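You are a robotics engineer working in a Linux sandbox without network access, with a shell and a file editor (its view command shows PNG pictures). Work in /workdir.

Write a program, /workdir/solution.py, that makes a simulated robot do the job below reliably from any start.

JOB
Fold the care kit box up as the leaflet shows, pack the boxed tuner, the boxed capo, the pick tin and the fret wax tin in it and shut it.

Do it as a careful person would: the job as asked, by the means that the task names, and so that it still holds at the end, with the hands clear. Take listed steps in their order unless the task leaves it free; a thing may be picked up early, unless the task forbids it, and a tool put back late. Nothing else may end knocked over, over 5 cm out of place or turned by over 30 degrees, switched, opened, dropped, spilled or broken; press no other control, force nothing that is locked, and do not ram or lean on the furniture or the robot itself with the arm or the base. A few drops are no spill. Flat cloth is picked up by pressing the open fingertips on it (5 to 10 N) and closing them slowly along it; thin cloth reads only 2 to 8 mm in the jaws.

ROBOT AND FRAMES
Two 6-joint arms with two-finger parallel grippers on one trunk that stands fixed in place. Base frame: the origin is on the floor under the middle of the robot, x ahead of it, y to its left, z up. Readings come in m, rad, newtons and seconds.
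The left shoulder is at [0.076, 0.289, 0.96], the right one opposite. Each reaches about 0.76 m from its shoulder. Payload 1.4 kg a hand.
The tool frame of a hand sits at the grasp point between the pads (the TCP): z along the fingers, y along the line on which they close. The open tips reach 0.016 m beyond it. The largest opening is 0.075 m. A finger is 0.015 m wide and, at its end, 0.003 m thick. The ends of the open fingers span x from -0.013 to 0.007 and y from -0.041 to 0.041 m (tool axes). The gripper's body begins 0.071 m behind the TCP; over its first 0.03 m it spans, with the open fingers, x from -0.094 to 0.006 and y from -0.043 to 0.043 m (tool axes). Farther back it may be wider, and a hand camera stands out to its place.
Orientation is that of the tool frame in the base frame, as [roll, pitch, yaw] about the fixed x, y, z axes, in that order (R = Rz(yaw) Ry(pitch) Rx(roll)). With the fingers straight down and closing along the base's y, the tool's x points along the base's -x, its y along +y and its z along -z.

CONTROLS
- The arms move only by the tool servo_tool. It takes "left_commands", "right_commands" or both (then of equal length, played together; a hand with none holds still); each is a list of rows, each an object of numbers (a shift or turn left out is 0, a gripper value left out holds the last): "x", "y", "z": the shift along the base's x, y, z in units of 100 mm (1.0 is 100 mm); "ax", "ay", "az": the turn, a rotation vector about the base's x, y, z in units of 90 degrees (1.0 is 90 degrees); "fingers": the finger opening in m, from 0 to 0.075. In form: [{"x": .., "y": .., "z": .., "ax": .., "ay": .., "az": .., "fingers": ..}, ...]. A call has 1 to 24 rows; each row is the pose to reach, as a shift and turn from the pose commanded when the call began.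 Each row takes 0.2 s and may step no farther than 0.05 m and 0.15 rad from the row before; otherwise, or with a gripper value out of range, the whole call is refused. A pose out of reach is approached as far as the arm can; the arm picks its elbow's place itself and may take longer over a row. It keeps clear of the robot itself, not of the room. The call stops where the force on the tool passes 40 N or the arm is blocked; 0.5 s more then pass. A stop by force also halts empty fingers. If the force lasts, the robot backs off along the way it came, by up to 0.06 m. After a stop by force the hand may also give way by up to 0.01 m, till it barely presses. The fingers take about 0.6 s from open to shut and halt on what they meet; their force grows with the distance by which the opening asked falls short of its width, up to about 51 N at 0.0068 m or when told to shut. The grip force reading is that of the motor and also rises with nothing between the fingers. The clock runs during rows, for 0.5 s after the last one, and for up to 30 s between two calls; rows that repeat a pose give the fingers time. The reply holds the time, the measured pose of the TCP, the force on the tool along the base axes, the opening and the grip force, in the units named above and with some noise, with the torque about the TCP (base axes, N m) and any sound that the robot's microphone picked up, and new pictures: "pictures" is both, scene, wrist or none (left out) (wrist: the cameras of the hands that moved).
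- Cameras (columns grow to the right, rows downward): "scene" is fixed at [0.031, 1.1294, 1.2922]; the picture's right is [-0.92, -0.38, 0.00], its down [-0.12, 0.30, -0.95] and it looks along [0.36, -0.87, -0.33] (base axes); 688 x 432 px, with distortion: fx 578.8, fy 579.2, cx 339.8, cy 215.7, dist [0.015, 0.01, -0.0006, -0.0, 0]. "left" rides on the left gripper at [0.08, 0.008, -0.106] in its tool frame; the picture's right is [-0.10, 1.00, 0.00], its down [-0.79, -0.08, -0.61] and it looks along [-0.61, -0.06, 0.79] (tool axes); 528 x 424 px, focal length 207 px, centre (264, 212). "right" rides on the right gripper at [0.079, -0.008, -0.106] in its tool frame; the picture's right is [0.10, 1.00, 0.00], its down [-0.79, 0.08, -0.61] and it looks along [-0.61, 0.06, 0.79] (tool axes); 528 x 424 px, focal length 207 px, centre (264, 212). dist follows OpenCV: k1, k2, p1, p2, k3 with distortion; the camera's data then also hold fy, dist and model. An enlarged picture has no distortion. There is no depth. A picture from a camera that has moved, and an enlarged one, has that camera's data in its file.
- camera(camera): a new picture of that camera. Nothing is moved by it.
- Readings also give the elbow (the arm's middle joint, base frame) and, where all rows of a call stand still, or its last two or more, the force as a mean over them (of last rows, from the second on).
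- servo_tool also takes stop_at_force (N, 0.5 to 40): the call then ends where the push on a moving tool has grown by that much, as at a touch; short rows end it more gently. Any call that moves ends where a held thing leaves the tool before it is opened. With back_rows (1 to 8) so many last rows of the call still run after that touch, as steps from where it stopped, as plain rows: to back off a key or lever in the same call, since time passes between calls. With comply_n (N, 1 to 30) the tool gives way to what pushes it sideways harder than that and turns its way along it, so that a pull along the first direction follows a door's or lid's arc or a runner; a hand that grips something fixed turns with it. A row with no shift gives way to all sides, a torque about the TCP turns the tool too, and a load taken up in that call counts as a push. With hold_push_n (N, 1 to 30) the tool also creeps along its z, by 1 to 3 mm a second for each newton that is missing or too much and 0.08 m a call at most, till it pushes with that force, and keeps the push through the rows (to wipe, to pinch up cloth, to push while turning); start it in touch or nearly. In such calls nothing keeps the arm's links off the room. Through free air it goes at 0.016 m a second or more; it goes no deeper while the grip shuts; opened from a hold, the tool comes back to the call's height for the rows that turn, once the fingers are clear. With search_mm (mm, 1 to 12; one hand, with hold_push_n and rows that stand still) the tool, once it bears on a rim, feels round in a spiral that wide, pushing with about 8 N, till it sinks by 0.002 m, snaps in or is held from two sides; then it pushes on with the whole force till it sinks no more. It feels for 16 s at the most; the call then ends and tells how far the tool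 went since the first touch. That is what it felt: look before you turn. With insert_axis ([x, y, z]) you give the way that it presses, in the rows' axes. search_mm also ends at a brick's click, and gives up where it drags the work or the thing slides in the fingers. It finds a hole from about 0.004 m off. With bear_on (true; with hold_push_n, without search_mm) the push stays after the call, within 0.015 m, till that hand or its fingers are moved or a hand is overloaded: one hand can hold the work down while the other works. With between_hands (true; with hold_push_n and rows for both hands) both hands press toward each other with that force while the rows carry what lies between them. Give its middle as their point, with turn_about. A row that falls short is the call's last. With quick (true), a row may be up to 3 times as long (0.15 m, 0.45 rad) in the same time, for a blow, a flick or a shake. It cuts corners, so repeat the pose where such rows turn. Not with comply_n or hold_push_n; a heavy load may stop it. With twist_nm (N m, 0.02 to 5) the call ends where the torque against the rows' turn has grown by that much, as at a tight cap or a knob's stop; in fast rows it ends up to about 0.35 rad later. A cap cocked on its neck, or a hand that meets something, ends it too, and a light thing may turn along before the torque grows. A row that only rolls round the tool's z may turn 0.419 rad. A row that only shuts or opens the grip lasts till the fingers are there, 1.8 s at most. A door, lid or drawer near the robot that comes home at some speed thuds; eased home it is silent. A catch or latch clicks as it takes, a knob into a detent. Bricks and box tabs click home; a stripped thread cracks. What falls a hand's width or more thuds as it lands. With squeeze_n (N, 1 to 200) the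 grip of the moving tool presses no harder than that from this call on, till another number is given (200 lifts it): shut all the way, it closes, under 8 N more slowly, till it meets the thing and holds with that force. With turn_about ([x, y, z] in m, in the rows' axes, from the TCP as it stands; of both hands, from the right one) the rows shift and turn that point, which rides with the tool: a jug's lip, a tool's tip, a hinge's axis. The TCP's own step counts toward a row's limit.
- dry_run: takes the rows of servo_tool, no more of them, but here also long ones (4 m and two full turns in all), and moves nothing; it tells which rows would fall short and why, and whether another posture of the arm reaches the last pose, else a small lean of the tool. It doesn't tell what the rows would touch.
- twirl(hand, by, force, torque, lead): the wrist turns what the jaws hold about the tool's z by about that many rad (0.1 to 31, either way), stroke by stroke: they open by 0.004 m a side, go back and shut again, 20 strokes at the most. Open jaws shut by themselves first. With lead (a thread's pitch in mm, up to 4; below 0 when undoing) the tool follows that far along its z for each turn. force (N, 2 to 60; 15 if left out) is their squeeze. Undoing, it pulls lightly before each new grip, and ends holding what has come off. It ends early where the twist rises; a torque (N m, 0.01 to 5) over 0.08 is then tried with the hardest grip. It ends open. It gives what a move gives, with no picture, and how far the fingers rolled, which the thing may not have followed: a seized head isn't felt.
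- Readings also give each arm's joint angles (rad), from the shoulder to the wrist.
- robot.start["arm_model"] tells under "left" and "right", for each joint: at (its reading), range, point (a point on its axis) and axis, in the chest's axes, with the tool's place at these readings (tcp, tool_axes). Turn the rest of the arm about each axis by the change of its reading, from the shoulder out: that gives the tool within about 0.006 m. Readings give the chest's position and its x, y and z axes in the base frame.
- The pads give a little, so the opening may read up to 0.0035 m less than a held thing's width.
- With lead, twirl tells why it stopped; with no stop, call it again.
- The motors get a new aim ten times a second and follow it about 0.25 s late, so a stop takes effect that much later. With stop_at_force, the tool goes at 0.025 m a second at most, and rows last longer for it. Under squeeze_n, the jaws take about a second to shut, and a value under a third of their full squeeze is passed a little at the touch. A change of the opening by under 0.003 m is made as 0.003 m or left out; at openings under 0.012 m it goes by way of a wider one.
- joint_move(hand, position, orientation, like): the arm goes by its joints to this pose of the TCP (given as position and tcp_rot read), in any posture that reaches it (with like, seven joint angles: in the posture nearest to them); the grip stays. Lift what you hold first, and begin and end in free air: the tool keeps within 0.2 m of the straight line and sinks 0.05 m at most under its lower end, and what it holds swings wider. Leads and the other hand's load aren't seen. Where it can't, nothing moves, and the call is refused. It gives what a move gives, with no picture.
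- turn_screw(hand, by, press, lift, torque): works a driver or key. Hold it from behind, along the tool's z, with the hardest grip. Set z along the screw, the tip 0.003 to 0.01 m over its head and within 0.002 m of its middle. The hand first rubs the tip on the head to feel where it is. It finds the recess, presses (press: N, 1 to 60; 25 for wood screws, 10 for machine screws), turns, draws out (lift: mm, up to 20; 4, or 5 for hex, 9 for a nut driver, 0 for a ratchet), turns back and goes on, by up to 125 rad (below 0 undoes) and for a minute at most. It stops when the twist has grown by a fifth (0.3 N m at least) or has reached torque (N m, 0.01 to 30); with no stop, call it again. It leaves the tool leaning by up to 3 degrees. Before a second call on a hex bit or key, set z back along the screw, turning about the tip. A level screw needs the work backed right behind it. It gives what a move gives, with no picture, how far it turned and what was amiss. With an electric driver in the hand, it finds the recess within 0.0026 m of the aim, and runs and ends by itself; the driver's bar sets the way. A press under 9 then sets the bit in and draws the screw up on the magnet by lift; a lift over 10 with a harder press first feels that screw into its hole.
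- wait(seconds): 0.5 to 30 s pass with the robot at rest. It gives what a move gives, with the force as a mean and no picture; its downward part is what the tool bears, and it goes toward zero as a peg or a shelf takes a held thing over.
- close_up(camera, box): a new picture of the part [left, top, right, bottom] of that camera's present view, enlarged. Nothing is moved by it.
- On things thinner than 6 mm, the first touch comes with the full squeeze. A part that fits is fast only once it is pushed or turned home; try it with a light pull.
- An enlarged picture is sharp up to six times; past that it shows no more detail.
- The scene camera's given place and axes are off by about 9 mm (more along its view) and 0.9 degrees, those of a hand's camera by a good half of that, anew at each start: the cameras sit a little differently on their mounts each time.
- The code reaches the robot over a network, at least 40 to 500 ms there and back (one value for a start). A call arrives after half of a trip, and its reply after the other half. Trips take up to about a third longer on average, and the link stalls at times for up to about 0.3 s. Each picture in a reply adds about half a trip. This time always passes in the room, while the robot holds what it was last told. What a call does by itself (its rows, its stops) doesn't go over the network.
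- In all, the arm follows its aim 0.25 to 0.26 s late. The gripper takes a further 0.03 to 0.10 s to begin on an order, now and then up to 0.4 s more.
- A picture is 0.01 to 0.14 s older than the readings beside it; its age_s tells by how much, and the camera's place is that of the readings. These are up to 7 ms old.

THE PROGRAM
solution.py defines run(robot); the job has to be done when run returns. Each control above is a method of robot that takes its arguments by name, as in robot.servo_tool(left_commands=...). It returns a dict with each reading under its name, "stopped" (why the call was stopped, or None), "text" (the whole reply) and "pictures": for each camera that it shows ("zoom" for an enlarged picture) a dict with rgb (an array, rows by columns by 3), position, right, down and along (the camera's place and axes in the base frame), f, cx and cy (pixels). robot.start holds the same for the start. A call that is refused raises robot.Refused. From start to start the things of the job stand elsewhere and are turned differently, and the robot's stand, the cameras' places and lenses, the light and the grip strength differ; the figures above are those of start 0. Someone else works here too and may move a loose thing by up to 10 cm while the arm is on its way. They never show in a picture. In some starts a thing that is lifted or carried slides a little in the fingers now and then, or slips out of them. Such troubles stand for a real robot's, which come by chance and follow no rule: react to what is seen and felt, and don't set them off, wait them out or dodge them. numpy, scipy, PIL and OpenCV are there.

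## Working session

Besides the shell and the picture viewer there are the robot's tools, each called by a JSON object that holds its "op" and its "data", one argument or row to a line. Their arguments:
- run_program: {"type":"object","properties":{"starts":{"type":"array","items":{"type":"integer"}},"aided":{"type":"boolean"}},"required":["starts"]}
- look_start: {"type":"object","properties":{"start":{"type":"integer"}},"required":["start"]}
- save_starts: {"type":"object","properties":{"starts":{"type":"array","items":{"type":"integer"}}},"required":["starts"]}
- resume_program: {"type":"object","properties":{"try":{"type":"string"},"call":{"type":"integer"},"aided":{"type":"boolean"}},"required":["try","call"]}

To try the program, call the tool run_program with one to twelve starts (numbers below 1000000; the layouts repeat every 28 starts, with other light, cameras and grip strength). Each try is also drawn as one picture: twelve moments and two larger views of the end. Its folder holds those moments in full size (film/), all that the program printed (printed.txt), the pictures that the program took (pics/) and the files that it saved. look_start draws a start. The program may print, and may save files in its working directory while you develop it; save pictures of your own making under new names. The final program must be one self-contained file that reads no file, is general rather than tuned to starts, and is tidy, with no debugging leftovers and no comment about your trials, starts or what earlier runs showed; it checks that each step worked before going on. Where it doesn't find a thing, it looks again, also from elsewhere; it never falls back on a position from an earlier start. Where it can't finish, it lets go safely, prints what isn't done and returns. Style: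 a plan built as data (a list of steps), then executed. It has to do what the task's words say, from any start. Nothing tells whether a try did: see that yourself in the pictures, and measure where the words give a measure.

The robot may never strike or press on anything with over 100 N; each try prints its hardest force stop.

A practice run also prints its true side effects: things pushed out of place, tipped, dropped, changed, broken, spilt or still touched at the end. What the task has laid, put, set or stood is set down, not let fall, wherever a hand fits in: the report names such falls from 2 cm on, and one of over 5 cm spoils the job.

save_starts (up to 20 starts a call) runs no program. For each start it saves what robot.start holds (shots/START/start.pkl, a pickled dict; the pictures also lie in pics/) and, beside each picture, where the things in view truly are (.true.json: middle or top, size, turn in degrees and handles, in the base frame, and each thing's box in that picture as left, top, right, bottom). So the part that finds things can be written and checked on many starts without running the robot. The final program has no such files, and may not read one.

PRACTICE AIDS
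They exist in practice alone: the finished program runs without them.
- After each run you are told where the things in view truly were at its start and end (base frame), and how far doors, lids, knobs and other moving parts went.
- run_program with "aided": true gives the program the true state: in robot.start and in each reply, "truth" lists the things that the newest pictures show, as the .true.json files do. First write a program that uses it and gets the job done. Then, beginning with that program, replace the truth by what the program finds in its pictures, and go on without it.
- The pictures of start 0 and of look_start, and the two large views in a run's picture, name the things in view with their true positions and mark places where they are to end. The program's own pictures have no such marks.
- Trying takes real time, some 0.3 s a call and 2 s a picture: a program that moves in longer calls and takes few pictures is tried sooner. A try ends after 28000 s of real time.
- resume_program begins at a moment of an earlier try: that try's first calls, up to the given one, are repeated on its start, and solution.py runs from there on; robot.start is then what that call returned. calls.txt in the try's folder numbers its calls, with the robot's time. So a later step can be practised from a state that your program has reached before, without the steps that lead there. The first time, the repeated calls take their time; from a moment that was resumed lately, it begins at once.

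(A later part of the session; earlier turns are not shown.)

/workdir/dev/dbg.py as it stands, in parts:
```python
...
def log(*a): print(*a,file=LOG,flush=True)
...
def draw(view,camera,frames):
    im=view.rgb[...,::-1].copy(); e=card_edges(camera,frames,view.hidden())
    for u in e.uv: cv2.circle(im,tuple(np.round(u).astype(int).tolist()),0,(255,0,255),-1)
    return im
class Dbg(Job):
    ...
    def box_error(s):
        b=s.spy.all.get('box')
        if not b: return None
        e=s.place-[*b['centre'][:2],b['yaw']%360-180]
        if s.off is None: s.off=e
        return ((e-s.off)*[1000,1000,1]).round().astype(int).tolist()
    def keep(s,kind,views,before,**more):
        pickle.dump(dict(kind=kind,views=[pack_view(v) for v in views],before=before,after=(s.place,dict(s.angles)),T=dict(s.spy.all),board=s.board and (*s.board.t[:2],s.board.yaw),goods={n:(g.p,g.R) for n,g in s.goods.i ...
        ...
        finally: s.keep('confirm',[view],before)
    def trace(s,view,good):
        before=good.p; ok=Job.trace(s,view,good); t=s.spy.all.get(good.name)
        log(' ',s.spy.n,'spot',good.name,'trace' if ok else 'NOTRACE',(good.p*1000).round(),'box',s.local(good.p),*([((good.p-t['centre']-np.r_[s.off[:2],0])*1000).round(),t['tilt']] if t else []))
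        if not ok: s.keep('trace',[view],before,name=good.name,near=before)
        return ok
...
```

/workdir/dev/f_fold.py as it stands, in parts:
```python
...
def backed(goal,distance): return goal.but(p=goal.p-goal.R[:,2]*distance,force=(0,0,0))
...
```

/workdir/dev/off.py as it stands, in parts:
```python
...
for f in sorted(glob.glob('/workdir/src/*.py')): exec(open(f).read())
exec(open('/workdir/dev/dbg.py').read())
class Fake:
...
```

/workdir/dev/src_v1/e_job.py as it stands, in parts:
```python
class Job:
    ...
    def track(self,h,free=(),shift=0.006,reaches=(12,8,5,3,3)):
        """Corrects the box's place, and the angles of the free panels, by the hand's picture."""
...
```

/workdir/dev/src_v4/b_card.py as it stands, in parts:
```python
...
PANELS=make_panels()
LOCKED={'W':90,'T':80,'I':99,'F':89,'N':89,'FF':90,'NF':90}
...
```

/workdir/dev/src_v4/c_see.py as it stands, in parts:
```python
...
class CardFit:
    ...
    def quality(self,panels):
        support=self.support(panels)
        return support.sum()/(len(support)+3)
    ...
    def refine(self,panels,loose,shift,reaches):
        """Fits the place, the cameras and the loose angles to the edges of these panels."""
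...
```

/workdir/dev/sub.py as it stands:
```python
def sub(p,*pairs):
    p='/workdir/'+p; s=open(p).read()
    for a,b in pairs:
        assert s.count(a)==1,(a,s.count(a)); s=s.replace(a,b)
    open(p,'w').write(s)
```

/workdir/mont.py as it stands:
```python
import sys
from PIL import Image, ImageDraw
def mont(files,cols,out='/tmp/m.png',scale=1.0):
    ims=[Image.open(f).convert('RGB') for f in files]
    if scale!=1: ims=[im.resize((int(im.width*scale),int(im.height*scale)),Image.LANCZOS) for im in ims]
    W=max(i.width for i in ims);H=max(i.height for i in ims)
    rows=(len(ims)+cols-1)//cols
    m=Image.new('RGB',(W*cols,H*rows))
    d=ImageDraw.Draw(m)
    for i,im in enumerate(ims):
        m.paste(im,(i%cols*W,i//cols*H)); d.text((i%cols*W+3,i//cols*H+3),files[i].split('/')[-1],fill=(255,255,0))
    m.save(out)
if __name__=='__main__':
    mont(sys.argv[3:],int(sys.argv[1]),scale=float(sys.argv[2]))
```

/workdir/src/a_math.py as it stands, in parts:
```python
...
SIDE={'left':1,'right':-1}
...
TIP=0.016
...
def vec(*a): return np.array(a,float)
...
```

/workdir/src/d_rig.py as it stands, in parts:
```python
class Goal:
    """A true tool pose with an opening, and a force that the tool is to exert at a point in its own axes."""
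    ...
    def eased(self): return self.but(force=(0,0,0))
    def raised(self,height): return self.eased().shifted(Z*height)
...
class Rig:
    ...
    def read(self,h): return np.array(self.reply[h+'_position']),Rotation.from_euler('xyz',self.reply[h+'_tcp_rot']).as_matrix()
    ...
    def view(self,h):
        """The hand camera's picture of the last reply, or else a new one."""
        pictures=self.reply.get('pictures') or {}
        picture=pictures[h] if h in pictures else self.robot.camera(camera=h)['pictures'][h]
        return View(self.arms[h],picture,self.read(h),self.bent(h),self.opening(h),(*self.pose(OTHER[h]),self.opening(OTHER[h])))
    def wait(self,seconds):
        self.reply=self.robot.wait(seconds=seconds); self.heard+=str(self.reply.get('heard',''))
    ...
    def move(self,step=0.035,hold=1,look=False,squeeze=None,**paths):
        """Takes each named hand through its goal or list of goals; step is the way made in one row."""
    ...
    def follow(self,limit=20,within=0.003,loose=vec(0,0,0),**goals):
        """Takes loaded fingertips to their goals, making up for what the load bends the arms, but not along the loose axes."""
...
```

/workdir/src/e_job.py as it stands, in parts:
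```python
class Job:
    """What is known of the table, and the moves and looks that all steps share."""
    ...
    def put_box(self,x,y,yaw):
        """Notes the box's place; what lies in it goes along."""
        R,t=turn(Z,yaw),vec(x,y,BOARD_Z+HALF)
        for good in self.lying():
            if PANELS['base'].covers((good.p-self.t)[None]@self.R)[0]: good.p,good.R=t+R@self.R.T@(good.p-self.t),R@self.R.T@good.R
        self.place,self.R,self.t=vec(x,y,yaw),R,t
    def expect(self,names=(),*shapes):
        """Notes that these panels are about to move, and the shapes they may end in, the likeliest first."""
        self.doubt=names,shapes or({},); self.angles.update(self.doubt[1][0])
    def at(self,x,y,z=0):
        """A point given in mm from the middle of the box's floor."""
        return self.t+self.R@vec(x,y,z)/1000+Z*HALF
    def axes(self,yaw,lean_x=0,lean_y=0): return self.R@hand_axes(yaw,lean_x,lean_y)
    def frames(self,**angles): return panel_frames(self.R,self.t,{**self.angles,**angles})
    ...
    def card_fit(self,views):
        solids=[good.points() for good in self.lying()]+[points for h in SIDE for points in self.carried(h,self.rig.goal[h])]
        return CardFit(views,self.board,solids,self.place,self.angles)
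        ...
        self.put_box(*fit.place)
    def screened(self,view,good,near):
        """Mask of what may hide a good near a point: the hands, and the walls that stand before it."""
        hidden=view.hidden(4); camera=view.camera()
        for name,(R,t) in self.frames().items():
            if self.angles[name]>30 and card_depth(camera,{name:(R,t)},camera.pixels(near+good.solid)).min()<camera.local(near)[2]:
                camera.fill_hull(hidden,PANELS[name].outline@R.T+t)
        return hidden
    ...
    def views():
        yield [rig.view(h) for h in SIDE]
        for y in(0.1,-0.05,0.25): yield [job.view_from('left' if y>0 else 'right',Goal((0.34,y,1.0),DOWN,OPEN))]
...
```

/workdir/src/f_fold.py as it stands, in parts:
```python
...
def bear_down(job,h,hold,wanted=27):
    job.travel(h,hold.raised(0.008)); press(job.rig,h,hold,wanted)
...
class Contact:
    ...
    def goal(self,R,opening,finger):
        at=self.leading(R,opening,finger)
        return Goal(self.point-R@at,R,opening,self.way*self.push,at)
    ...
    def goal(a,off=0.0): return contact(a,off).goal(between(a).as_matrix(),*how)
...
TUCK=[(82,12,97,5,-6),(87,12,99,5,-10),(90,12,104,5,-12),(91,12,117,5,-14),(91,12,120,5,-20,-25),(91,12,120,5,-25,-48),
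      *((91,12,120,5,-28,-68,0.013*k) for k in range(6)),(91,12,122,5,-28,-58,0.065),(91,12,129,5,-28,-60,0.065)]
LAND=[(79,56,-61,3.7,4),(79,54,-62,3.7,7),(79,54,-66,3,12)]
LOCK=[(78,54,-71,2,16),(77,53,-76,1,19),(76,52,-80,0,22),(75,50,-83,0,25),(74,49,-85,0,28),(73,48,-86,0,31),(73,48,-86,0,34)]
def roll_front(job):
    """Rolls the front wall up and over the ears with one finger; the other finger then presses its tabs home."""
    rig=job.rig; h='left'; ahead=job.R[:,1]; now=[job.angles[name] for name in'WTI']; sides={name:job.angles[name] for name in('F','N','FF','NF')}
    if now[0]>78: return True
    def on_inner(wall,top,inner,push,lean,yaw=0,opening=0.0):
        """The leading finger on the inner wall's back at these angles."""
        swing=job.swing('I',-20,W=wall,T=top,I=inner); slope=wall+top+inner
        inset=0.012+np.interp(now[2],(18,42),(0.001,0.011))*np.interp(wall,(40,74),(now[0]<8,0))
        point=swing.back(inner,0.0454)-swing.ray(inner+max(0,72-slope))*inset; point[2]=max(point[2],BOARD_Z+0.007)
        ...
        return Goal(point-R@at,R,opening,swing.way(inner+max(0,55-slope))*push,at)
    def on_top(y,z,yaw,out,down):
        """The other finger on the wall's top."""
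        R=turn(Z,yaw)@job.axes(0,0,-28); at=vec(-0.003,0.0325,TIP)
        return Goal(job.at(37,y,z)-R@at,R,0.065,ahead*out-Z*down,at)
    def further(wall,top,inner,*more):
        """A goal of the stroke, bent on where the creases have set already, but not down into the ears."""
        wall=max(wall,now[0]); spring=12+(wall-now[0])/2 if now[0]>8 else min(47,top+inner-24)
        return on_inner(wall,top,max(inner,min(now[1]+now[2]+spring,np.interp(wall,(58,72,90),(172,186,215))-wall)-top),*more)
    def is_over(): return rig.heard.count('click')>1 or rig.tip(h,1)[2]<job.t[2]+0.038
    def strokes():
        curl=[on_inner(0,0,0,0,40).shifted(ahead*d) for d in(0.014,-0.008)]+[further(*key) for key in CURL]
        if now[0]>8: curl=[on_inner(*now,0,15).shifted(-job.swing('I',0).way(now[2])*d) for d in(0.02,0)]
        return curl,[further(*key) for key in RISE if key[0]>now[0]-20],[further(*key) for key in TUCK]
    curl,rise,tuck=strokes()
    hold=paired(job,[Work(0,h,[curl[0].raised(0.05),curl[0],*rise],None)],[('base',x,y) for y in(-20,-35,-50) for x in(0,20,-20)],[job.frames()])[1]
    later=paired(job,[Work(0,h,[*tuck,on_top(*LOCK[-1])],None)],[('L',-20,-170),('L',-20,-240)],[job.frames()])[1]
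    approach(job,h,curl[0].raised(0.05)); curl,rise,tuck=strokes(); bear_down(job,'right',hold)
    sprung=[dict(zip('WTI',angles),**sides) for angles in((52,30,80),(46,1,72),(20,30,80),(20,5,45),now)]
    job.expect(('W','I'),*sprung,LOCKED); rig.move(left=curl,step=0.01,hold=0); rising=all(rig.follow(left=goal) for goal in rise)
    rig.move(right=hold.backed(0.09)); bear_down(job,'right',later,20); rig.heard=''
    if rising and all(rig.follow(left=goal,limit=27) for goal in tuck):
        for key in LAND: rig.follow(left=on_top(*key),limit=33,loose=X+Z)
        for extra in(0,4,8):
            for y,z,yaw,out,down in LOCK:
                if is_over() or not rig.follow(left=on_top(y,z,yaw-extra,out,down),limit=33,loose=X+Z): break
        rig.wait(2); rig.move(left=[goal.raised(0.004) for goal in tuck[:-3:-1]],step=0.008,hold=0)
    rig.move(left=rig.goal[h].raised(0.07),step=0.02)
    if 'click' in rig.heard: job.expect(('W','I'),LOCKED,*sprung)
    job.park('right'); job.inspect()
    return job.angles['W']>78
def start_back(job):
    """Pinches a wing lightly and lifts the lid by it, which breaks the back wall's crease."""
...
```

```bash
cd /workdir && ls runs/104_start5/x_4[789]*; grep -E "^    # (48[3-9]|49[01]) " runs/104_start5/log.txt | cut -c1-150; python3 mont.py 2 1.0 runs/104_start5/x_361.jpg runs/104_start5/x_375.jpg runs/104_start5/x_482.jpg runs/104_start5/x_491.jpg
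```

```text
runs/104_start5/x_474.jpg
runs/104_start5/x_476.jpg
runs/104_start5/x_478.jpg
runs/104_start5/x_480.jpg
runs/104_start5/x_482.jpg
runs/104_start5/x_491.jpg
    # 483 servo r5 [369, -34, 838] F[3, 2, -2] o0  
    # 484 servo r23 [378, -192, 784] F[0, 2, 2] o0  
    # 485 servo r5 [376, -193, 771] F[2, 0, 10] o0  
    # 486 servo r2 [376, -192, 770] F[2, 0, 18] o0  
    # 487 servo l2 [372, 96, 817] F[0, 0, 17] o0  
    # 488 servo l2 [372, 97, 817] F[1, -1, 21] o0  
    # 489 servo l2 [370, 97, 816] F[1, 0, 25] o0  
    # 490 servo l2 [370, 98, 815] F[4, -1, 29] o0  
```

View /tmp/m.png

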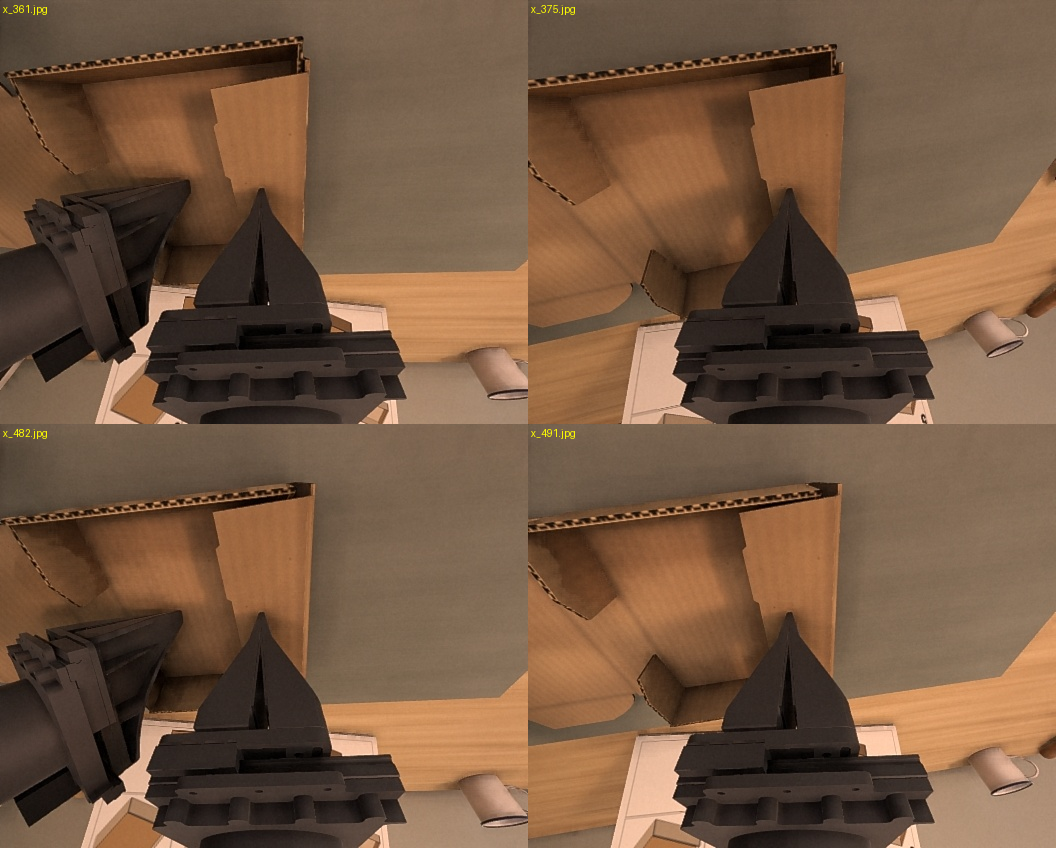

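```bash
cd /workdir && cp -r src dev/src_v5 && python3 - <<'P'
exec(open('/workdir/dev/sub.py').read())
sub('src/e_job.py',("    def screened(self,",'''    def track(self,**angles):
        """Corrects the box's place by both hands' pictures while they hold some panels at about these angles."""
        fit=self.card_fit([self.rig.view(h) for h in SIDE]); fit.angles.update(angles); fit.refine(PANELS,list(angles),0.005,(12,8,5,3))
        if fit.quality(PANELS)>0.55: self.put_box(*fit.place)
    def screened(self,'''))
s=open('src/f_fold.py').read()
a=s.index("    job.expect(('W','I'),*sprung,LOCKED); rig.move(left=curl"); b=s.index("    rig.move(left=rig.goal[h].raised(0.07),step=0.02)\n    if 'click'")
s=s[:a]+'''    job.expect(('W','I'),*sprung,LOCKED); rig.move(left=curl,step=0.01,hold=0); rising=all(rig.follow(left=goal) for goal in rise)
    rig.move(right=hold.backed(0.09)); bear_down(job,'right',later,20); rig.heard=''
    job.track(W=88,T=max(10,now[1]),I=90,F=83,N=83)
    if rising and all(rig.follow(left=goal,limit=27) for goal in strokes()[2]):
        for extra in(0,4,8):
            job.track(W=90,T=15+5*extra,I=128,F=88,N=88)
            for key in LAND: rig.follow(left=on_top(*key),limit=33,loose=X+Z)
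            for y,z,yaw,out,down in LOCK:
                if is_over() or not rig.follow(left=on_top(y,z,yaw-extra,out,down),limit=33,loose=X+Z): break
            if is_over(): break
            rig.move(left=[rig.goal[h].eased(),on_top(*LAND[0]).raised(0.003)],step=0.008)
        rig.wait(2); rig.move(left=[goal.raised(0.004) for goal in strokes()[2][:-3:-1]],step=0.008,hold=0)
'''+s[b:]
open('src/f_fold.py','w').write(s)
sub('dev/dbg.py',("    def trace(s,view,good):",'''    def track(s,**angles):
        before=(s.place,dict(s.angles)); e=s.box_error(); views=[]; real=s.card_fit
        def spy(v): views.extend(v); s.fit=real(v); return s.fit
        s.card_fit=spy; Job.track(s,**angles); del s.card_fit; s.keep('track',views,before,angles=angles)
        log(' ',s.spy.n,'measure track',((s.place-before[0])*[1000,1000,1]).round(1).tolist(),s.box_error(),f'q{s.fit.quality(PANELS):.2f}',*[f"{n}{s.fit.angles[n]:.0f}" for n in angles])
        cv2.imwrite(f'fit_{s.spy.n:03d}.jpg',np.hstack([draw(v,c,s.fit.frames()) for v,c in zip(views,s.fit.cameras)]))
    def trace(s,view,good):'''))
P
E="14:STOP=15;FWATCH='W T I F FF NF';PLAN[14]=PLAN[14]._replace(tries=2)"; ./mk "CHEAT=False" 100_start5 "$E" 100_start13 "$E" 100_start2 "$E"
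```

```text
resume 100_start5 call 328
resume 100_start13 call 294
resume 100_start2 call 340
```

{"op": "resume_program", "data": {
  "try": "100_start5",
  "call": 328,
  "aided": true
}}

```text
start 5: the program ran to its end; ended at 1092 s after 114 calls; force stops 0; side effects: none; picture: runs/106_start5/film.png
truly, at the start (base frame, m): care kit box middle [0.417, 0.104, 0.754], turned 174.0 degrees; boxed tuner middle [0.397, 0.391, 0.764], turned 69.0 degrees; care kit box inside top [0.416, 0.102, 0.756], turned 174.0 degrees; boxed capo middle [0.312, 0.437, 0.756], turned -149.0 degrees; pick tin middle [0.507, -0.235, 0.761], turned -177.0 degrees; fret wax tin middle [0.251, -0.259, 0.762], turned 22.0 degrees; care kit box right lid wing middle [0.297, -0.084, 0.754], turned to 0.0 degrees (shut 90.0, open 0.0); care kit box lid middle [0.397, -0.091, 0.754], turned to 0.0 degrees (shut 90.0, open 0.0); care kit box inner wall middle [0.432, 0.258, 0.754], turned to 0.0 degrees (shut 90.0, open 0.0); care kit box right front ear middle [0.317, 0.217, 0.754], turned to -0.0 degrees (shut 90.0, open 0.0); care kit box right back ear middle [0.297, 0.015, 0.754], turned to 0.0 degrees (shut 90.0, open 0.0); care kit box wall top middle [0.43, 0.231, 0.754], turned to -0.0 degrees (shut 90.0, open 0.0); care kit box back wall middle [0.407, 0.004, 0.754], turned to -0.0 degrees (shut 90.0, open 0.0); care kit box front wall middle [0.427, 0.204, 0.754], turned to -0.0 degrees (shut 90.0, open 0.0); care kit box lid flap middle [0.388, -0.182, 0.754], turned to 0.0 degrees (shut 90.0, open 0.0); packing board middle [0.385, 0.018, 0.746], turned -89.0 degrees
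truly, at the end (base frame, m): care kit box middle [0.392, 0.048, 0.754], turned -178.0 degrees; boxed tuner middle [0.418, 0.465, 0.751], turned 31.0 degrees; care kit box inside top [0.392, 0.046, 0.756], turned -178.0 degrees; boxed capo middle [0.311, 0.44, 0.755], turned -149.0 degrees; pick tin middle [0.402, -0.421, 0.748], turned 153.0 degrees; fret wax tin middle [0.319, -0.42, 0.749], turned -83.0 degrees; care kit box lid flap middle [0.4, -0.239, 0.755], turned to 0.2 degrees (shut 90.0, open 0.0); yellow plug middle [0.335, 0.663, 0.747], turned 168.0 degrees; blue plug middle [0.365, 0.663, 0.747], turned 31.0 degrees; yellow plug middle [0.295, 0.663, 0.747], turned 119.0 degrees; blue plug middle [0.405, 0.663, 0.747], turned 170.0 degrees; red plug middle [0.265, 0.663, 0.747], turned 171.0 degrees; care kit box right lid wing middle [0.298, -0.154, 0.755], turned to 0.3 degrees (shut 90.0, open 0.0); green plug middle [0.435, 0.663, 0.747], turned 130.0 degrees; care kit box wall top middle [0.39, 0.122, 0.803], turned to 78.0 degrees (shut 90.0, open 0.0); care kit box lid middle [0.398, -0.148, 0.754], turned to -0.0 degrees (shut 90.0, open 0.0)
truly, parts that move: care kit box right lid wing turns from 90 (shut) to 0 (open) degrees: 0 at the start, 0 to 0.3 on the way, 0.3 at the end; care kit box lid turns from 90 (shut) to 0 (open) degrees: 0 at the start, 0 to 2 on the way, -0 at the end; care kit box inner wall turns from 90 (shut) to 0 (open) degrees: 0 at the start, 0 to 128.1 on the way, 100.9 at the end; care kit box right front ear turns from 90 (shut) to 0 (open) degrees: -0 at the start, -0 to 91.9 on the way, 89.6 at the end; care kit box right back ear turns from 90 (shut) to 0 (open) degrees: 0 at the start, 0 to 84.9 on the way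, 84.8 at the end; care kit box wall top turns from 90 (shut) to 0 (open) degrees: -0 at the start, -0 to 79.4 on the way, 78 at the end; care kit box back wall turns from 90 (shut) to 0 (open) degrees: -0 at the start, -0 to 0.1 on the way, -0 at the end; care kit box front wall turns from 90 (shut) to 0 (open) degrees: -0 at the start, -0 to 90.6 on the way, 89.5 at the end
steps 15 calls 440 108s []
```

```bash
cd /workdir && sed -i 's/l.strip()\[:70\]/l.strip()[:90]/' lk && ./lk 106 all
```

```text
== 106_start5
341 7/10/64 @-22,133,32 F-1,5,-1 b394,36 | 343 22/12/65 @-22,121,46 F0,3,-3 b395,36 | 345 39/11/63 @-22,107,59 F0,3,-1 b395,36 | 347 62/10/58 @-19,82,69 F-3,4,3 b395,36 | 349 78/8/56 @-19,63,70 F-4,3,2 b395,36 | 354 82/11/70 @-18,55,62 F2,0,8 b395,36 | 359 89/9/90 @-17,49,50 F-1,-3,12 b395,37 | <365 measure track [-0.5, 8.2, 0.1] [1, -3, 0] q0.96 W84 T11 I92 F83 N81> | 370 87/8/100 @-22,55,47 F-2,0,3 b390,45 | 375 90/8/104 @-23,50,43 F-4,3,4 b390,45 | 380 90/9/106 @-21,43,39 F1,-2,4 b390,45 | 383 90/14/110 @-19,46,34 F3,-3,10 b390,45 | 385 90/17/114 @-20,47,30 F0,-6,8 b390,45 | 390 89/12/117 @-20,47,30 F-3,0,0 b390,45 | 392 89/12/117 @-21,46,31 F2,-6,-1 b390,45 | 394 89/12/118 @-21,47,31 F0,-5,-2 b390,45 | 396 89/11/118 @-19,46,32 F-1,-3,-1 b390,46 | 398 89/11/118 @-19,47,32 F-2,-3,0 b390,46 | 400 89/11/118 @-18,48,32 F0,-3,-1 b390,46 | 402 89/11/118 @-19,49,32 F-3,-1,0 b390,46 | 405 88/11/117 @-18,50,33 F-2,0,3 b390,46 | 407 90/14/126 @-18,54,27 F3,-6,3 b390,46 | <409 measure track [-0.8, 2.5, 0.2] [1, -2, 0] q0.93 W90 T17 I130 F85 N88> | 414 90/18/128 @37,74,51 F-1,-5,5 b390,46 | 419 90/27/128 @42,77,51 F-2,-11,10 b391,47 | 421 90/32/127 @40,79,48 F-4,-11,16 b391,48 | 423 90/42/126 @41,77,47 F-5,-10,19 b391,48 | 425 91/58/121 @42,75,46 F-4,-11,20 b391,48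 | <>> 427 heard click, click> | 429 90/79/101 @42,73,44 F-6,-7,21 b392,48 | <440 measure True [1, -1, -1] W=90/90 I=99/101 [395.0, 49.0, 2.0]>
```

```bash
cd /workdir && python3 - <<'P'
exec(open('/workdir/dev/sub.py').read())
sub('src/f_fold.py',("for extra in(0,4,8):\n            job.track(W=90,T=15+5*extra,I=128,F=88,N=88)","for extra in LEADS:\n            job.track(W=90,T=15 if extra==LEADS[0] else 40,I=128,F=88,N=88)"),("def roll_front(job):","LEADS=(0,4,8)\ndef roll_front(job):"))
P
E="14:STOP=15;FWATCH='W T I F FF NF';PLAN[14]=PLAN[14]._replace(tries=2)"; ./mk "CHEAT=False" 100_start5 "$E;first_try(14,LEADS=(-16,))" 100_start13 "$E;LEADS=(-16,0,4)" 100_start2 "$E;LEADS=(-12,4,8)"
```

```text
resume 100_start5 call 328
resume 100_start13 call 294
resume 100_start2 call 340
```

{"op": "resume_program", "data": {
  "try": "100_start13",
  "call": 294,
  "aided": true
}}

```text
start 13: the program ran to its end; ended at 1006 s after 153 calls; force stops 0; side effects: none; picture: runs/107_start13/film.png
truly, at the start (base frame, m): care kit box middle [0.426, 0.132, 0.754], turned 169.0 degrees; boxed tuner middle [0.405, 0.435, 0.764], turned 144.0 degrees; care kit box inside top [0.426, 0.13, 0.756], turned 169.0 degrees; boxed capo middle [0.292, 0.455, 0.762], turned -36.0 degrees; pick tin middle [0.341, -0.362, 0.748], turned -152.0 degrees; fret wax tin middle [0.28, -0.253, 0.762], turned 47.0 degrees; care kit box right lid wing middle [0.29, -0.044, 0.754], turned to 0.0 degrees (shut 90.0, open 0.0); care kit box right back ear middle [0.299, 0.055, 0.754], turned to 0.0 degrees (shut 90.0, open 0.0); care kit box lid middle [0.389, -0.061, 0.754], turned to 0.0 degrees (shut 90.0, open 0.0); care kit box back wall middle [0.407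, 0.033, 0.754], turned to -0.0 degrees (shut 90.0, open 0.0); packing board middle [0.375, 0.07, 0.746], turned -90.0 degrees; care kit box lid flap middle [0.371, -0.15, 0.754], turned to 0.0 degrees (shut 90.0, open 0.0); care kit box right front ear middle [0.337, 0.254, 0.754], turned to -0.0 degrees (shut 90.0, open 0.0); care kit box right side middle [0.318, 0.153, 0.754], turned to 0.0 degrees (shut 90.0, open 0.0); care kit box front wall middle [0.446, 0.231, 0.754], turned to -0.0 degrees (shut 90.0, open 0.0); care kit box wall top middle [0.451, 0.258, 0.754], turned to -0.0 degrees (shut 90.0, open 0.0)
truly, at the end (base frame, m): care kit box middle [0.38, 0.049, 0.755], turned -180.0 degrees; boxed tuner middle [0.405, 0.436, 0.764], turned 144.0 degrees; care kit box inside top [0.38, 0.047, 0.756], turned -180.0 degrees; boxed capo middle [0.292, 0.456, 0.762], turned -36.0 degrees; pick tin middle [0.341, -0.362, 0.748], turned -152.0 degrees; fret wax tin middle [0.416, -0.376, 0.749], turned 2.0 degrees; care kit box lid flap middle [0.38, -0.239, 0.755], turned to 0.3 degrees (shut 90.0, open 0.0); teal t-shirt middle [0.558, -0.58, 0.772], its own corners (two of the hem, then the upper outer ends) [[0.479, -0.585, 0.741], [0.551, -0.576, 0.741], [0.608, -0.679, 0.741], [0.503, -0.504, 0.741]], the middle of its top edge [0.642, -0.603, 0.745], 20% lying open; care kit box wall top middle [0.38, 0.122, 0.803], turned to 80.8 degrees (shut 90.0, open 0.0); care kit box right lid wing middle [0.28, -0.151, 0.755], turned to 0.3 degrees (shut 90.0, open 0.0); care kit box lid middle [0.38, -0.148, 0.754], turned to 0.3 degrees (shut 90.0, open 0.0); care kit box front wall middle [0.38, 0.126, 0.779], turned to 89.5 degrees (shut 90.0, open 0.0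); care kit box right front ear middle [0.323, 0.122, 0.779], turned to 89.6 degrees (shut 90.0, open 0.0); care kit box inner wall middle [0.38, 0.118, 0.78], turned to 98.2 degrees (shut 90.0, open 0.0); care kit box left lid wing middle [0.481, -0.151, 0.755], turned to 0.2 degrees (shut 90.0, open 0.0); packing board middle [0.375, 0.071, 0.746], turned -90.0 degrees
truly, parts that move: care kit box right lid wing turns from 90 (shut) to 0 (open) degrees: 0 at the start, 0 to 0.3 on the way, 0.3 at the end; care kit box right back ear turns from 90 (shut) to 0 (open) degrees: 0 at the start, 0 to 82.9 on the way, 82.7 at the end; care kit box lid turns from 90 (shut) to 0 (open) degrees: 0 at the start, 0 to 2.8 on the way, 0.3 at the end; care kit box back wall turns from 90 (shut) to 0 (open) degrees: -0 at the start, -0.5 to 0.1 on the way, -0.4 at the end; care kit box lid flap turns from 90 (shut) to 0 (open) degrees: 0 at the start, 0 to 0.3 on the way, 0.3 at the end; care kit box right front ear turns from 90 (shut) to 0 (open) degrees: -0 at the start, -0 to 92.1 on the way, 89.6 at the end; care kit box right side turns from 90 (shut) to 0 (open) degrees: 0 at the start, 0 to 89.9 on the way, 89.4 at the end; care kit box front wall turns from 90 (shut) to 0 (open) degrees: -0 at the start, -0 to 90.8 on the way, 89.5 at the end
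steps 15 calls 445 137s []
```

{"op": "resume_program", "data": {
  "try": "100_start5",
  "call": 328,
  "aided": true
}}

```text
start 5: the program ran to its end; ended at 1173 s after 166 calls; force stops 0; side effects: none; picture: runs/108_start5/film.png
truly, at the start (base frame, m): care kit box middle [0.417, 0.104, 0.754], turned 174.0 degrees; boxed tuner middle [0.397, 0.391, 0.764], turned 69.0 degrees; care kit box inside top [0.416, 0.102, 0.756], turned 174.0 degrees; boxed capo middle [0.312, 0.437, 0.756], turned -149.0 degrees; pick tin middle [0.507, -0.235, 0.761], turned -177.0 degrees; fret wax tin middle [0.251, -0.259, 0.762], turned 22.0 degrees; care kit box right lid wing middle [0.297, -0.084, 0.754], turned to 0.0 degrees (shut 90.0, open 0.0); care kit box lid middle [0.397, -0.091, 0.754], turned to 0.0 degrees (shut 90.0, open 0.0); care kit box inner wall middle [0.432, 0.258, 0.754], turned to 0.0 degrees (shut 90.0, open 0.0); care kit box right front ear middle [0.317, 0.217, 0.754], turned to -0.0 degrees (shut 90.0, open 0.0); care kit box right back ear middle [0.297, 0.015, 0.754], turned to 0.0 degrees (shut 90.0, open 0.0); care kit box wall top middle [0.43, 0.231, 0.754], turned to -0.0 degrees (shut 90.0, open 0.0); care kit box back wall middle [0.407, 0.004, 0.754], turned to -0.0 degrees (shut 90.0, open 0.0); care kit box front wall middle [0.427, 0.204, 0.754], turned to -0.0 degrees (shut 90.0, open 0.0); care kit box lid flap middle [0.388, -0.182, 0.754], turned to 0.0 degrees (shut 90.0, open 0.0); packing board middle [0.385, 0.018, 0.746], turned -89.0 degrees
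truly, at the end (base frame, m): care kit box middle [0.396, 0.045, 0.754], turned -178.0 degrees; boxed tuner middle [0.418, 0.465, 0.751], turned 31.0 degrees; care kit box inside top [0.396, 0.043, 0.756], turned -178.0 degrees; boxed capo middle [0.311, 0.44, 0.755], turned -150.0 degrees; pick tin middle [0.402, -0.421, 0.748], turned 153.0 degrees; fret wax tin middle [0.319, -0.42, 0.749], turned -83.0 degrees; care kit box lid flap middle [0.405, -0.243, 0.755], turned to 0.2 degrees (shut 90.0, open 0.0); care kit box wall top middle [0.392, 0.151, 0.796], turned to 39.8 degrees (shut 90.0, open 0.0); yellow plug middle [0.335, 0.663, 0.747], turned 168.0 degrees; blue plug middle [0.365, 0.663, 0.747], turned 31.0 degrees; yellow plug middle [0.295, 0.663, 0.747], turned 119.0 degrees; blue plug middle [0.405, 0.663, 0.747], turned 170.0 degrees; care kit box right lid wing middle [0.302, -0.158, 0.755], turned to 0.3 degrees (shut 90.0, open 0.0); red plug middle [0.265, 0.663, 0.747], turned 171.0 degrees; care kit box inner wall middle [0.393, 0.128, 0.806], turned to 70.1 degrees (shut 90.0, open 0.0); green plug middle [0.435, 0.663, 0.747], turned 130.0 degrees
truly, parts that move: care kit box right lid wing turns from 90 (shut) to 0 (open) degrees: 0 at the start, 0 to 0.3 on the way, 0.3 at the end; care kit box lid turns from 90 (shut) to 0 (open) degrees: 0 at the start, 0 to 3.1 on the way, 0 at the end; care kit box inner wall turns from 90 (shut) to 0 (open) degrees: 0 at the start, 0 to 128.1 on the way, 70.1 at the end; care kit box right front ear turns from 90 (shut) to 0 (open) degrees: -0 at the start, -0 to 119.6 on the way, 82.9 at the end; care kit box right back ear turns from 90 (shut) to 0 (open) degrees: 0 at the start, 0 to 84.9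 on the way, 83.1 at the end; care kit box wall top turns from 90 (shut) to 0 (open) degrees: -0 at the start, -0 to 77.7 on the way, 39.8 at the end; care kit box back wall turns from 90 (shut) to 0 (open) degrees: -0 at the start, -0.3 to 0.1 on the way, 0 at the end; care kit box front wall turns from 90 (shut) to 0 (open) degrees: -0 at the start, -0 to 90.9 on the way, 51.6 at the end
FAILED 14 roll the front wall over
steps 14 calls 491 163s ['roll the front wall over x2']
```

```bash
cd /workdir && ./lk 107; ./lk 108; grep -E "^   f " runs/108*/log.txt | tail -n +22 | cut -c1-120
```

```text
== 107_start13
<328 measure track [2.1, 3.6, -0.2] [-1, -2, 1] q0.93 W87 T8 I86 F79 N79> | <385 measure track [-0.6, 3.9, 0.4] [-2, -1, 0] q0.92 W90 T16 I129 F88 N86> | 390 90/13/135 @35,76,52 F-3,-4,6 b377,47 | 394 90/18/135 @36,76,51 F-4,-12,12 b377,47 | 396 90/22/134 @35,77,49 F-6,-14,19 b377,47 | 401 89/17/130 @37,79,51 F-5,-8,19 b377,48 | 404 90/17/133 @35,80,50 F-2,-8,21 b377,48 | 406 90/20/135 @36,78,50 F-2,-7,23 b378,48 | 408 90/24/134 @35,78,47 F-6,-7,27 b378,48 | 410 91/30/132 @35,76,46 F-3,-6,28 b378,48 | 412 91/37/129 @35,75,45 F-2,-3,32 b378,48 | 414! 90/38/128 @35,76,45 F-6,-2,33 b378,48 | <417 measure track [1.5, 2.0, -0.2] [-1, -1, 0] q0.89 W85 T40 I128 F88 N87> | 419 88/26/123 @38,76,54 F0,-3,3 b378,49 | 421 89/26/127 @36,77,51 F0,-6,10 b378,49 | 426 90/30/130 @37,76,50 F-6,-6,17 b378,49 | 428 90/36/129 @36,76,49 F-7,-9,20 b378,49 | 431 91/56/122 @37,74,48 F-7,-9,21 b379,49 | <>> 432 heard click, click> | 436 90/80/100 @38,72,41 F-7,-5,26 b380,50 | <445 measure True [-1, -1, 0] W=90/90 I=99/98 [381.0, 50.0, 0.0]>
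== 108_start5
<364 measure track [2.3, 4.5, 0.6] [1, -3, 0] q0.95 W84 T14 I95 F82 N79> | <410 measure track [0.5, 1.8, -0.0] [0, -2, 0] q0.93 W90 T17 I130 F86 N88> | 415 90/19/128 @33,74,51 F-1,-6,6 b394,42 | 420 90/26/128 @38,77,50 F-6,-8,12 b394,42 | 422 90/31/128 @36,78,48 F-5,-11,19 b395,43 | 426 89/28/121 @37,79,49 F-4,-8,19 b395,43 | 428 89/27/123 @36,80,48 F-4,-7,21 b395,43 | 430 90/29/128 @36,79,48 F-2,-9,24 b395,43 | 432 90/33/127 @36,78,48 F-3,-7,27 b395,44 | 434 90/38/126 @36,77,45 F-2,-5,26 b395,44 | 437 89/78/91 @36,76,42 F0,-4,26 b395,44 | 439 89/78/91 @36,75,41 F0,-1,28 b395,44 | <451 measure True [2, -2, 0] W=51/52 I=74/71 [399.0, 43.0, 2.0]> | <475 measure track [0.0, -0.6, -0.3] [0, -4, 0] q0.84 W84 T26 I87 F88 N86> | <491 measure True [1, -2, -1] W=51/52 I=78/70 [399.0, 45.0, 2.0]>
   f 415 l True W=90 T=19 I=128 F=85 FF=90 NF=90 want [37. 79. 56.] is [33. 74. 51.] [-1. -6.  6.] [394.  42.] -178.0
   f 420 l True W=90 T=26 I=128 F=87 FF=90 NF=90 want [37. 79. 54.] is [38. 77. 50.] [-6. -8. 12.] [394.  42.] -178.0
   f 422 l True W=90 T=31 I=128 F=87 FF=90 NF=90 want [37. 79. 54.] is [36. 78. 48.] [ -5. -11.  19.] [395.  43.] -178.0
   f 426 l True W=89 T=28 I=121 F=88 FF=89 NF=90 want [37. 78. 54.] is [37. 79. 49.] [-4. -8. 19.] [395.  43.] -178.0
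   f 428 l True W=89 T=27 I=123 F=88 FF=90 NF=90 want [37. 77. 53.] is [36. 80. 48.] [-4. -7. 21.] [395.  43.] -178.0
   f 430 l True W=90 T=29 I=128 F=88 FF=90 NF=90 want [37. 76. 52.] is [36. 79. 48.] [-2. -9. 24.] [395.  43.] -178.0
   f 432 l True W=90 T=33 I=127 F=88 FF=90 NF=90 want [37. 75. 50.] is [36. 78. 48.] [-3. -7. 27.] [395.  44.] -178.0
   f 434 l True W=90 T=38 I=126 F=88 FF=90 NF=90 want [37. 74. 49.] is [36. 77. 45.] [-2. -5. 26.] [395.  44.] -178.0
   f 437 l True W=89 T=78 I=91 F=88 FF=90 NF=90 want [37. 73. 48.] is [36. 76. 42.] [-0. -4. 26.] [395.  44.] -178.0
   f 439 l True W=89 T=78 I=91 F=88 FF=90 NF=90 want [37. 73. 48.] is [36. 75. 41.] [ 0. -1. 28.] [395.  44.] -178.0
   f 461 l True W=52 T=39 I=71 F=80 FF=85 NF=82 want [-20.  77.  53.] is [-22.  78.  53.] [0. 1. 2.] [396.  45.] -178.0
   f 463 l True W=62 T=39 I=70 F=80 FF=97 NF=93 want [-20.  70.  52.] is [-21.  69.  52.] [-4.  3.  4.] [396.  45.] -178
   f 465 l True W=74 T=39 I=69 F=80 FF=111 NF=107 want [-20.  58.  49.] is [-21.  58.  50.] [-4.  2.  6.] [396.  45.] -1
   f 467 l True W=75 T=39 I=69 F=80 FF=114 NF=109 want [-20.  56.  48.] is [-21.  57.  50.] [-2.  1.  8.] [396.  45.] -1
   f 469 l True W=83 T=39 I=69 F=80 FF=124 NF=119 want [-20.  54.  46.] is [-21.  53.  47.] [-4.  2. 10.] [396.  45.] -1
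   f 480 l True W=83 T=42 I=69 F=80 FF=124 NF=119 want [-20.  51.  42.] is [-22.  55.  47.] [ 0. -1. 27.] [396.  45.] -1
   f 482 l False W=83 T=42 I=69 F=80 FF=123 NF=119 want [-20.  48.  38.] is [-26.  56.  44.] [ 1.  0. 30.] [396.  45.] -
```

```bash
cd /workdir && python3 - <<'P'
exec(open('/workdir/dev/sub.py').read())
sub('src/f_fold.py',("LAND=[","OVER=[(128,55,0,0),(126,37,0,0),(106,38,2,0),(92,40,3,0),(79,42,4,0),(77,48,4,1),(74,52,3,4),(67,52,3,4),(57,48,3,4),(48,44,2,4)]\nLAND=["),
("    def on_top(y,z,yaw,out,down):",'''    def from_outside(y,z,inward,down):
        """The leading finger on its way up the wall's outer face and over its top."""
        R=job.axes(0); at=vec(0.005,-0.003,TIP)
        return Goal(job.at(-20,y,z)-R@at,R,0.0,-ahead*inward-Z*down,at)
    def on_top(y,z,yaw,out,down):'''),
("    def strokes():\n","    def strokes():\n        if now[1]>20: return [from_outside(*key) for key in OVER[:2]],[from_outside(*key) for key in OVER[2:]],[further(*key) for key in TUCK[2:]]\n"))
P
E="14:STOP=15;FWATCH='W T I F FF NF';PLAN[14]=PLAN[14]._replace(tries=2)"; ./mk "CHEAT=False" 100_start5 "$E;first_try(14,LEADS=(-16,))" 100_start13 "$E;first_try(14,LEADS=(-20,))" 100_start2 "$E;first_try(14,LEADS=(-16,))"; grep -n "measure" runs/108*/log.txt | cut -c1-100
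```

```text
37:  364 measure track [2.3, 4.5, 0.6] [1, -3, 0] q0.95 W84 T14 I95 F82 N79
82:  410 measure track [0.5, 1.8, -0.0] [0, -2, 0] q0.93 W90 T17 I130 F86 N88
124:  451 measure True [2, -2, 0] W=51/52 I=74/71 [399.0, 43.0, 2.0] 
148:  475 measure track [0.0, -0.6, -0.3] [0, -4, 0] q0.84 W84 T26 I87 F88 N86
165:  491 measure True [1, -2, -1] W=51/52 I=78/70 [399.0, 45.0, 2.0] resume 100_start5 call 328
resume 100_start13 call 294
resume 100_start2 call 340
```

{"op": "resume_program", "data": {
  "try": "100_start5",
  "call": 328,
  "aided": true
}}

```text
start 5: the program ran to its end; ended at 1244 s after 233 calls; force stops 0; side effects: none; picture: runs/109_start5/film.png
truly, at the start (base frame, m): care kit box middle [0.417, 0.104, 0.754], turned 174.0 degrees; boxed tuner middle [0.397, 0.391, 0.764], turned 69.0 degrees; care kit box inside top [0.416, 0.102, 0.756], turned 174.0 degrees; boxed capo middle [0.312, 0.437, 0.756], turned -149.0 degrees; pick tin middle [0.507, -0.235, 0.761], turned -177.0 degrees; fret wax tin middle [0.251, -0.259, 0.762], turned 22.0 degrees; care kit box right lid wing middle [0.297, -0.084, 0.754], turned to 0.0 degrees (shut 90.0, open 0.0); care kit box lid middle [0.397, -0.091, 0.754], turned to 0.0 degrees (shut 90.0, open 0.0); care kit box inner wall middle [0.432, 0.258, 0.754], turned to 0.0 degrees (shut 90.0, open 0.0); care kit box right front ear middle [0.317, 0.217, 0.754], turned to -0.0 degrees (shut 90.0, open 0.0); care kit box right back ear middle [0.297, 0.015, 0.754], turned to 0.0 degrees (shut 90.0, open 0.0); care kit box wall top middle [0.43, 0.231, 0.754], turned to -0.0 degrees (shut 90.0, open 0.0); care kit box back wall middle [0.407, 0.004, 0.754], turned to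 -0.0 degrees (shut 90.0, open 0.0); care kit box front wall middle [0.427, 0.204, 0.754], turned to -0.0 degrees (shut 90.0, open 0.0); care kit box lid flap middle [0.388, -0.182, 0.754], turned to 0.0 degrees (shut 90.0, open 0.0); packing board middle [0.385, 0.018, 0.746], turned -89.0 degrees
truly, at the end (base frame, m): care kit box middle [0.403, 0.039, 0.755], turned -180.0 degrees; boxed tuner middle [0.418, 0.465, 0.751], turned 31.0 degrees; care kit box inside top [0.403, 0.037, 0.756], turned -180.0 degrees; boxed capo middle [0.311, 0.441, 0.755], turned -150.0 degrees; pick tin middle [0.402, -0.421, 0.748], turned 153.0 degrees; fret wax tin middle [0.319, -0.42, 0.749], turned -83.0 degrees; care kit box lid flap middle [0.404, -0.248, 0.755], turned to 0.2 degrees (shut 90.0, open 0.0); yellow plug middle [0.335, 0.663, 0.747], turned 168.0 degrees; blue plug middle [0.365, 0.663, 0.747], turned 31.0 degrees; yellow plug middle [0.295, 0.663, 0.747], turned 119.0 degrees; care kit box right lid wing middle [0.303, -0.161, 0.755], turned to 0.3 degrees (shut 90.0, open 0.0); blue plug middle [0.405, 0.663, 0.747], turned 170.0 degrees; red plug middle [0.265, 0.663, 0.747], turned 171.0 degrees; care kit box lid middle [0.404, -0.157, 0.754], turned to 0.0 degrees (shut 90.0, open 0.0); green plug middle [0.435, 0.663, 0.747], turned 130.0 degrees; red plug middle [0.225, 0.663, 0.747], turned 13.0 degrees
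truly, parts that move: care kit box right lid wing turns from 90 (shut) to 0 (open) degrees: 0 at the start, 0 to 0.3 on the way, 0.3 at the end; care kit box lid turns from 90 (shut) to 0 (open) degrees: 0 at the start, 0 to 2.7 on the way, 0 at the end; care kit box inner wall turns from 90 (shut) to 0 (open) degrees: 0 at the start, 0 to 127.8 on the way, 95.9 at the end; care kit box right front ear turns from 90 (shut) to 0 (open) degrees: -0 at the start, -0 to 95.3 on the way, 89.6 at the end; care kit box right back ear turns from 90 (shut) to 0 (open) degrees: 0 at the start, 0 to 84.9 on the way, 84.7 at the end; care kit box wall top turns from 90 (shut) to 0 (open) degrees: -0 at the start, -0 to 83.9 on the way, 83.2 at the end; care kit box back wall turns from 90 (shut) to 0 (open) degrees: -0 at the start, -0.1 to 0.1 on the way, -0.1 at the end; care kit box front wall turns from 90 (shut) to 0 (open) degrees: -0 at the start, -0 to 91.3 on the way, 89.4 at the end
steps 15 calls 559 250s ['roll the front wall over x2']
```

```bash
cd /workdir && cat > lr <<'E'
#!/bin/bash
# lr RUN : the strokes of the second try of the roll
for d in /workdir/runs/$1*; do echo "== ${d##*/}"; python3 - $d/log.txt <<'P'
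import sys,re
out=[]; on=False
for l in open(sys.argv[1]):
    m=re.match(r'   f (\d+) l (\w+) (.*) want \[(.*?)\] is \[(.*?)\] \[(.*?)\] \[(.*?)\]',l)
    n=lambda s:','.join(str(int(float(x))) for x in s.split())
    if m and on: out.append(f"{m[1]}{'' if m[2]=='True' else '!'} {'/'.join(x.split('=')[1] for x in m[3].split())} @{n(m[5])} F{n(m[6])}")
    elif 'heard' in l and '>>' in l or 'measure' in l or 'TROUBLE' in l: out.append('<'+l.strip()[:75]+'>'); on|='measure True' in l and 'W=' in l
print(' | '.join(out))
P
done
E
chmod +x lr; ./lr 109
```

```text
== 109_start5
<370 measure track [0.0, 0.0, 0.0] [12, -19, 0] q0.35 W88 T10 I90 F85 N86> | <414 measure track [0.0, 0.0, 0.0] [12, -19, 0] q0.29 W89 T15 I128 F87 N86> | <434 measure True [3, -2, -1] W=48/52 I=63/56 [385.0, 51.0, 2.0]> | 447 50/0/56/75/84/82 @21,3,-1 F-5,6,7 | <453 measure True [-1, -1, 0] [400.0, 34.0, 1.0]> | 461 59/2/58/75/84/82 @-22,90,71 F-4,2,1 | 464 66/2/62/75/84/83 @-19,79,71 F-4,3,1 | 466 75/3/70/75/85/86 @-19,63,67 F-4,2,1 | 468 76/5/81/75/85/86 @-19,59,61 F-2,1,3 | 473 88/6/90/75/103/92 @-18,49,52 F0,-2,16 | <479 measure track [1.4, -0.6, -0.1] [1, -2, 0] q0.97 W83 T9 I91 F82 N82> | 484 84/8/104/75/88/88 @-21,56,47 F3,-3,2 | 489 90/8/108/75/91/90 @-22,48,42 F4,-2,4 | 492 91/8/104/75/91/91 @-21,42,41 F-5,4,5 | 495 90/13/110/75/90/90 @-20,46,35 F0,-2,13 | 497 90/18/113/75/90/90 @-21,48,30 F0,-5,11 | 502 89/15/115/75/89/89 @-20,48,31 F-3,-1,-1 | 504 89/15/115/75/89/89 @-21,48,32 F1,-5,0 | 506 89/15/116/75/89/89 @-20,47,31 F-2,-3,-1 | 508 88/14/115/75/89/89 @-19,47,31 F-1,-2,0 | 510 89/14/116/75/89/89 @-19,48,32 F-1,-3,-2 | 512 88/15/116/75/89/89 @-20,48,32 F-2,-1,0 | 514 89/15/118/75/89/89 @-20,49,31 F-2,-4,0 | 519 88/14/117/85/89/89 @-17,51,32 F-2,-1,4 | 522 90/16/125/86/90/90 @-18,53,27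 F2,-2,0 | <524 measure track [-0.6, 1.1, 0.0] [1, -2, 0] q0.94 W90 T17 I129 F86 N88> | 529 90/20/128/86/90/90 @33,74,51 F-2,-6,7 | 534 90/25/128/86/90/90 @37,76,51 F-4,-8,11 | 536 90/30/128/86/90/90 @35,77,48 F-4,-12,18 | 538 90/40/126/86/90/90 @36,76,48 F-7,-11,21 | 543 90/66/114/86/90/90 @37,73,46 F-6,-8,22 | 545 90/73/107/86/90/90 @37,75,43 F-5,-11,23 | <>> 546 heard click, click> | 550 90/84/97/86/90/90 @39,73,41 F-9,-10,26 | <559 measure True [1, 0, 0] W=90/89 I=99/96 [406.0, 41.0, 0.0]>
```

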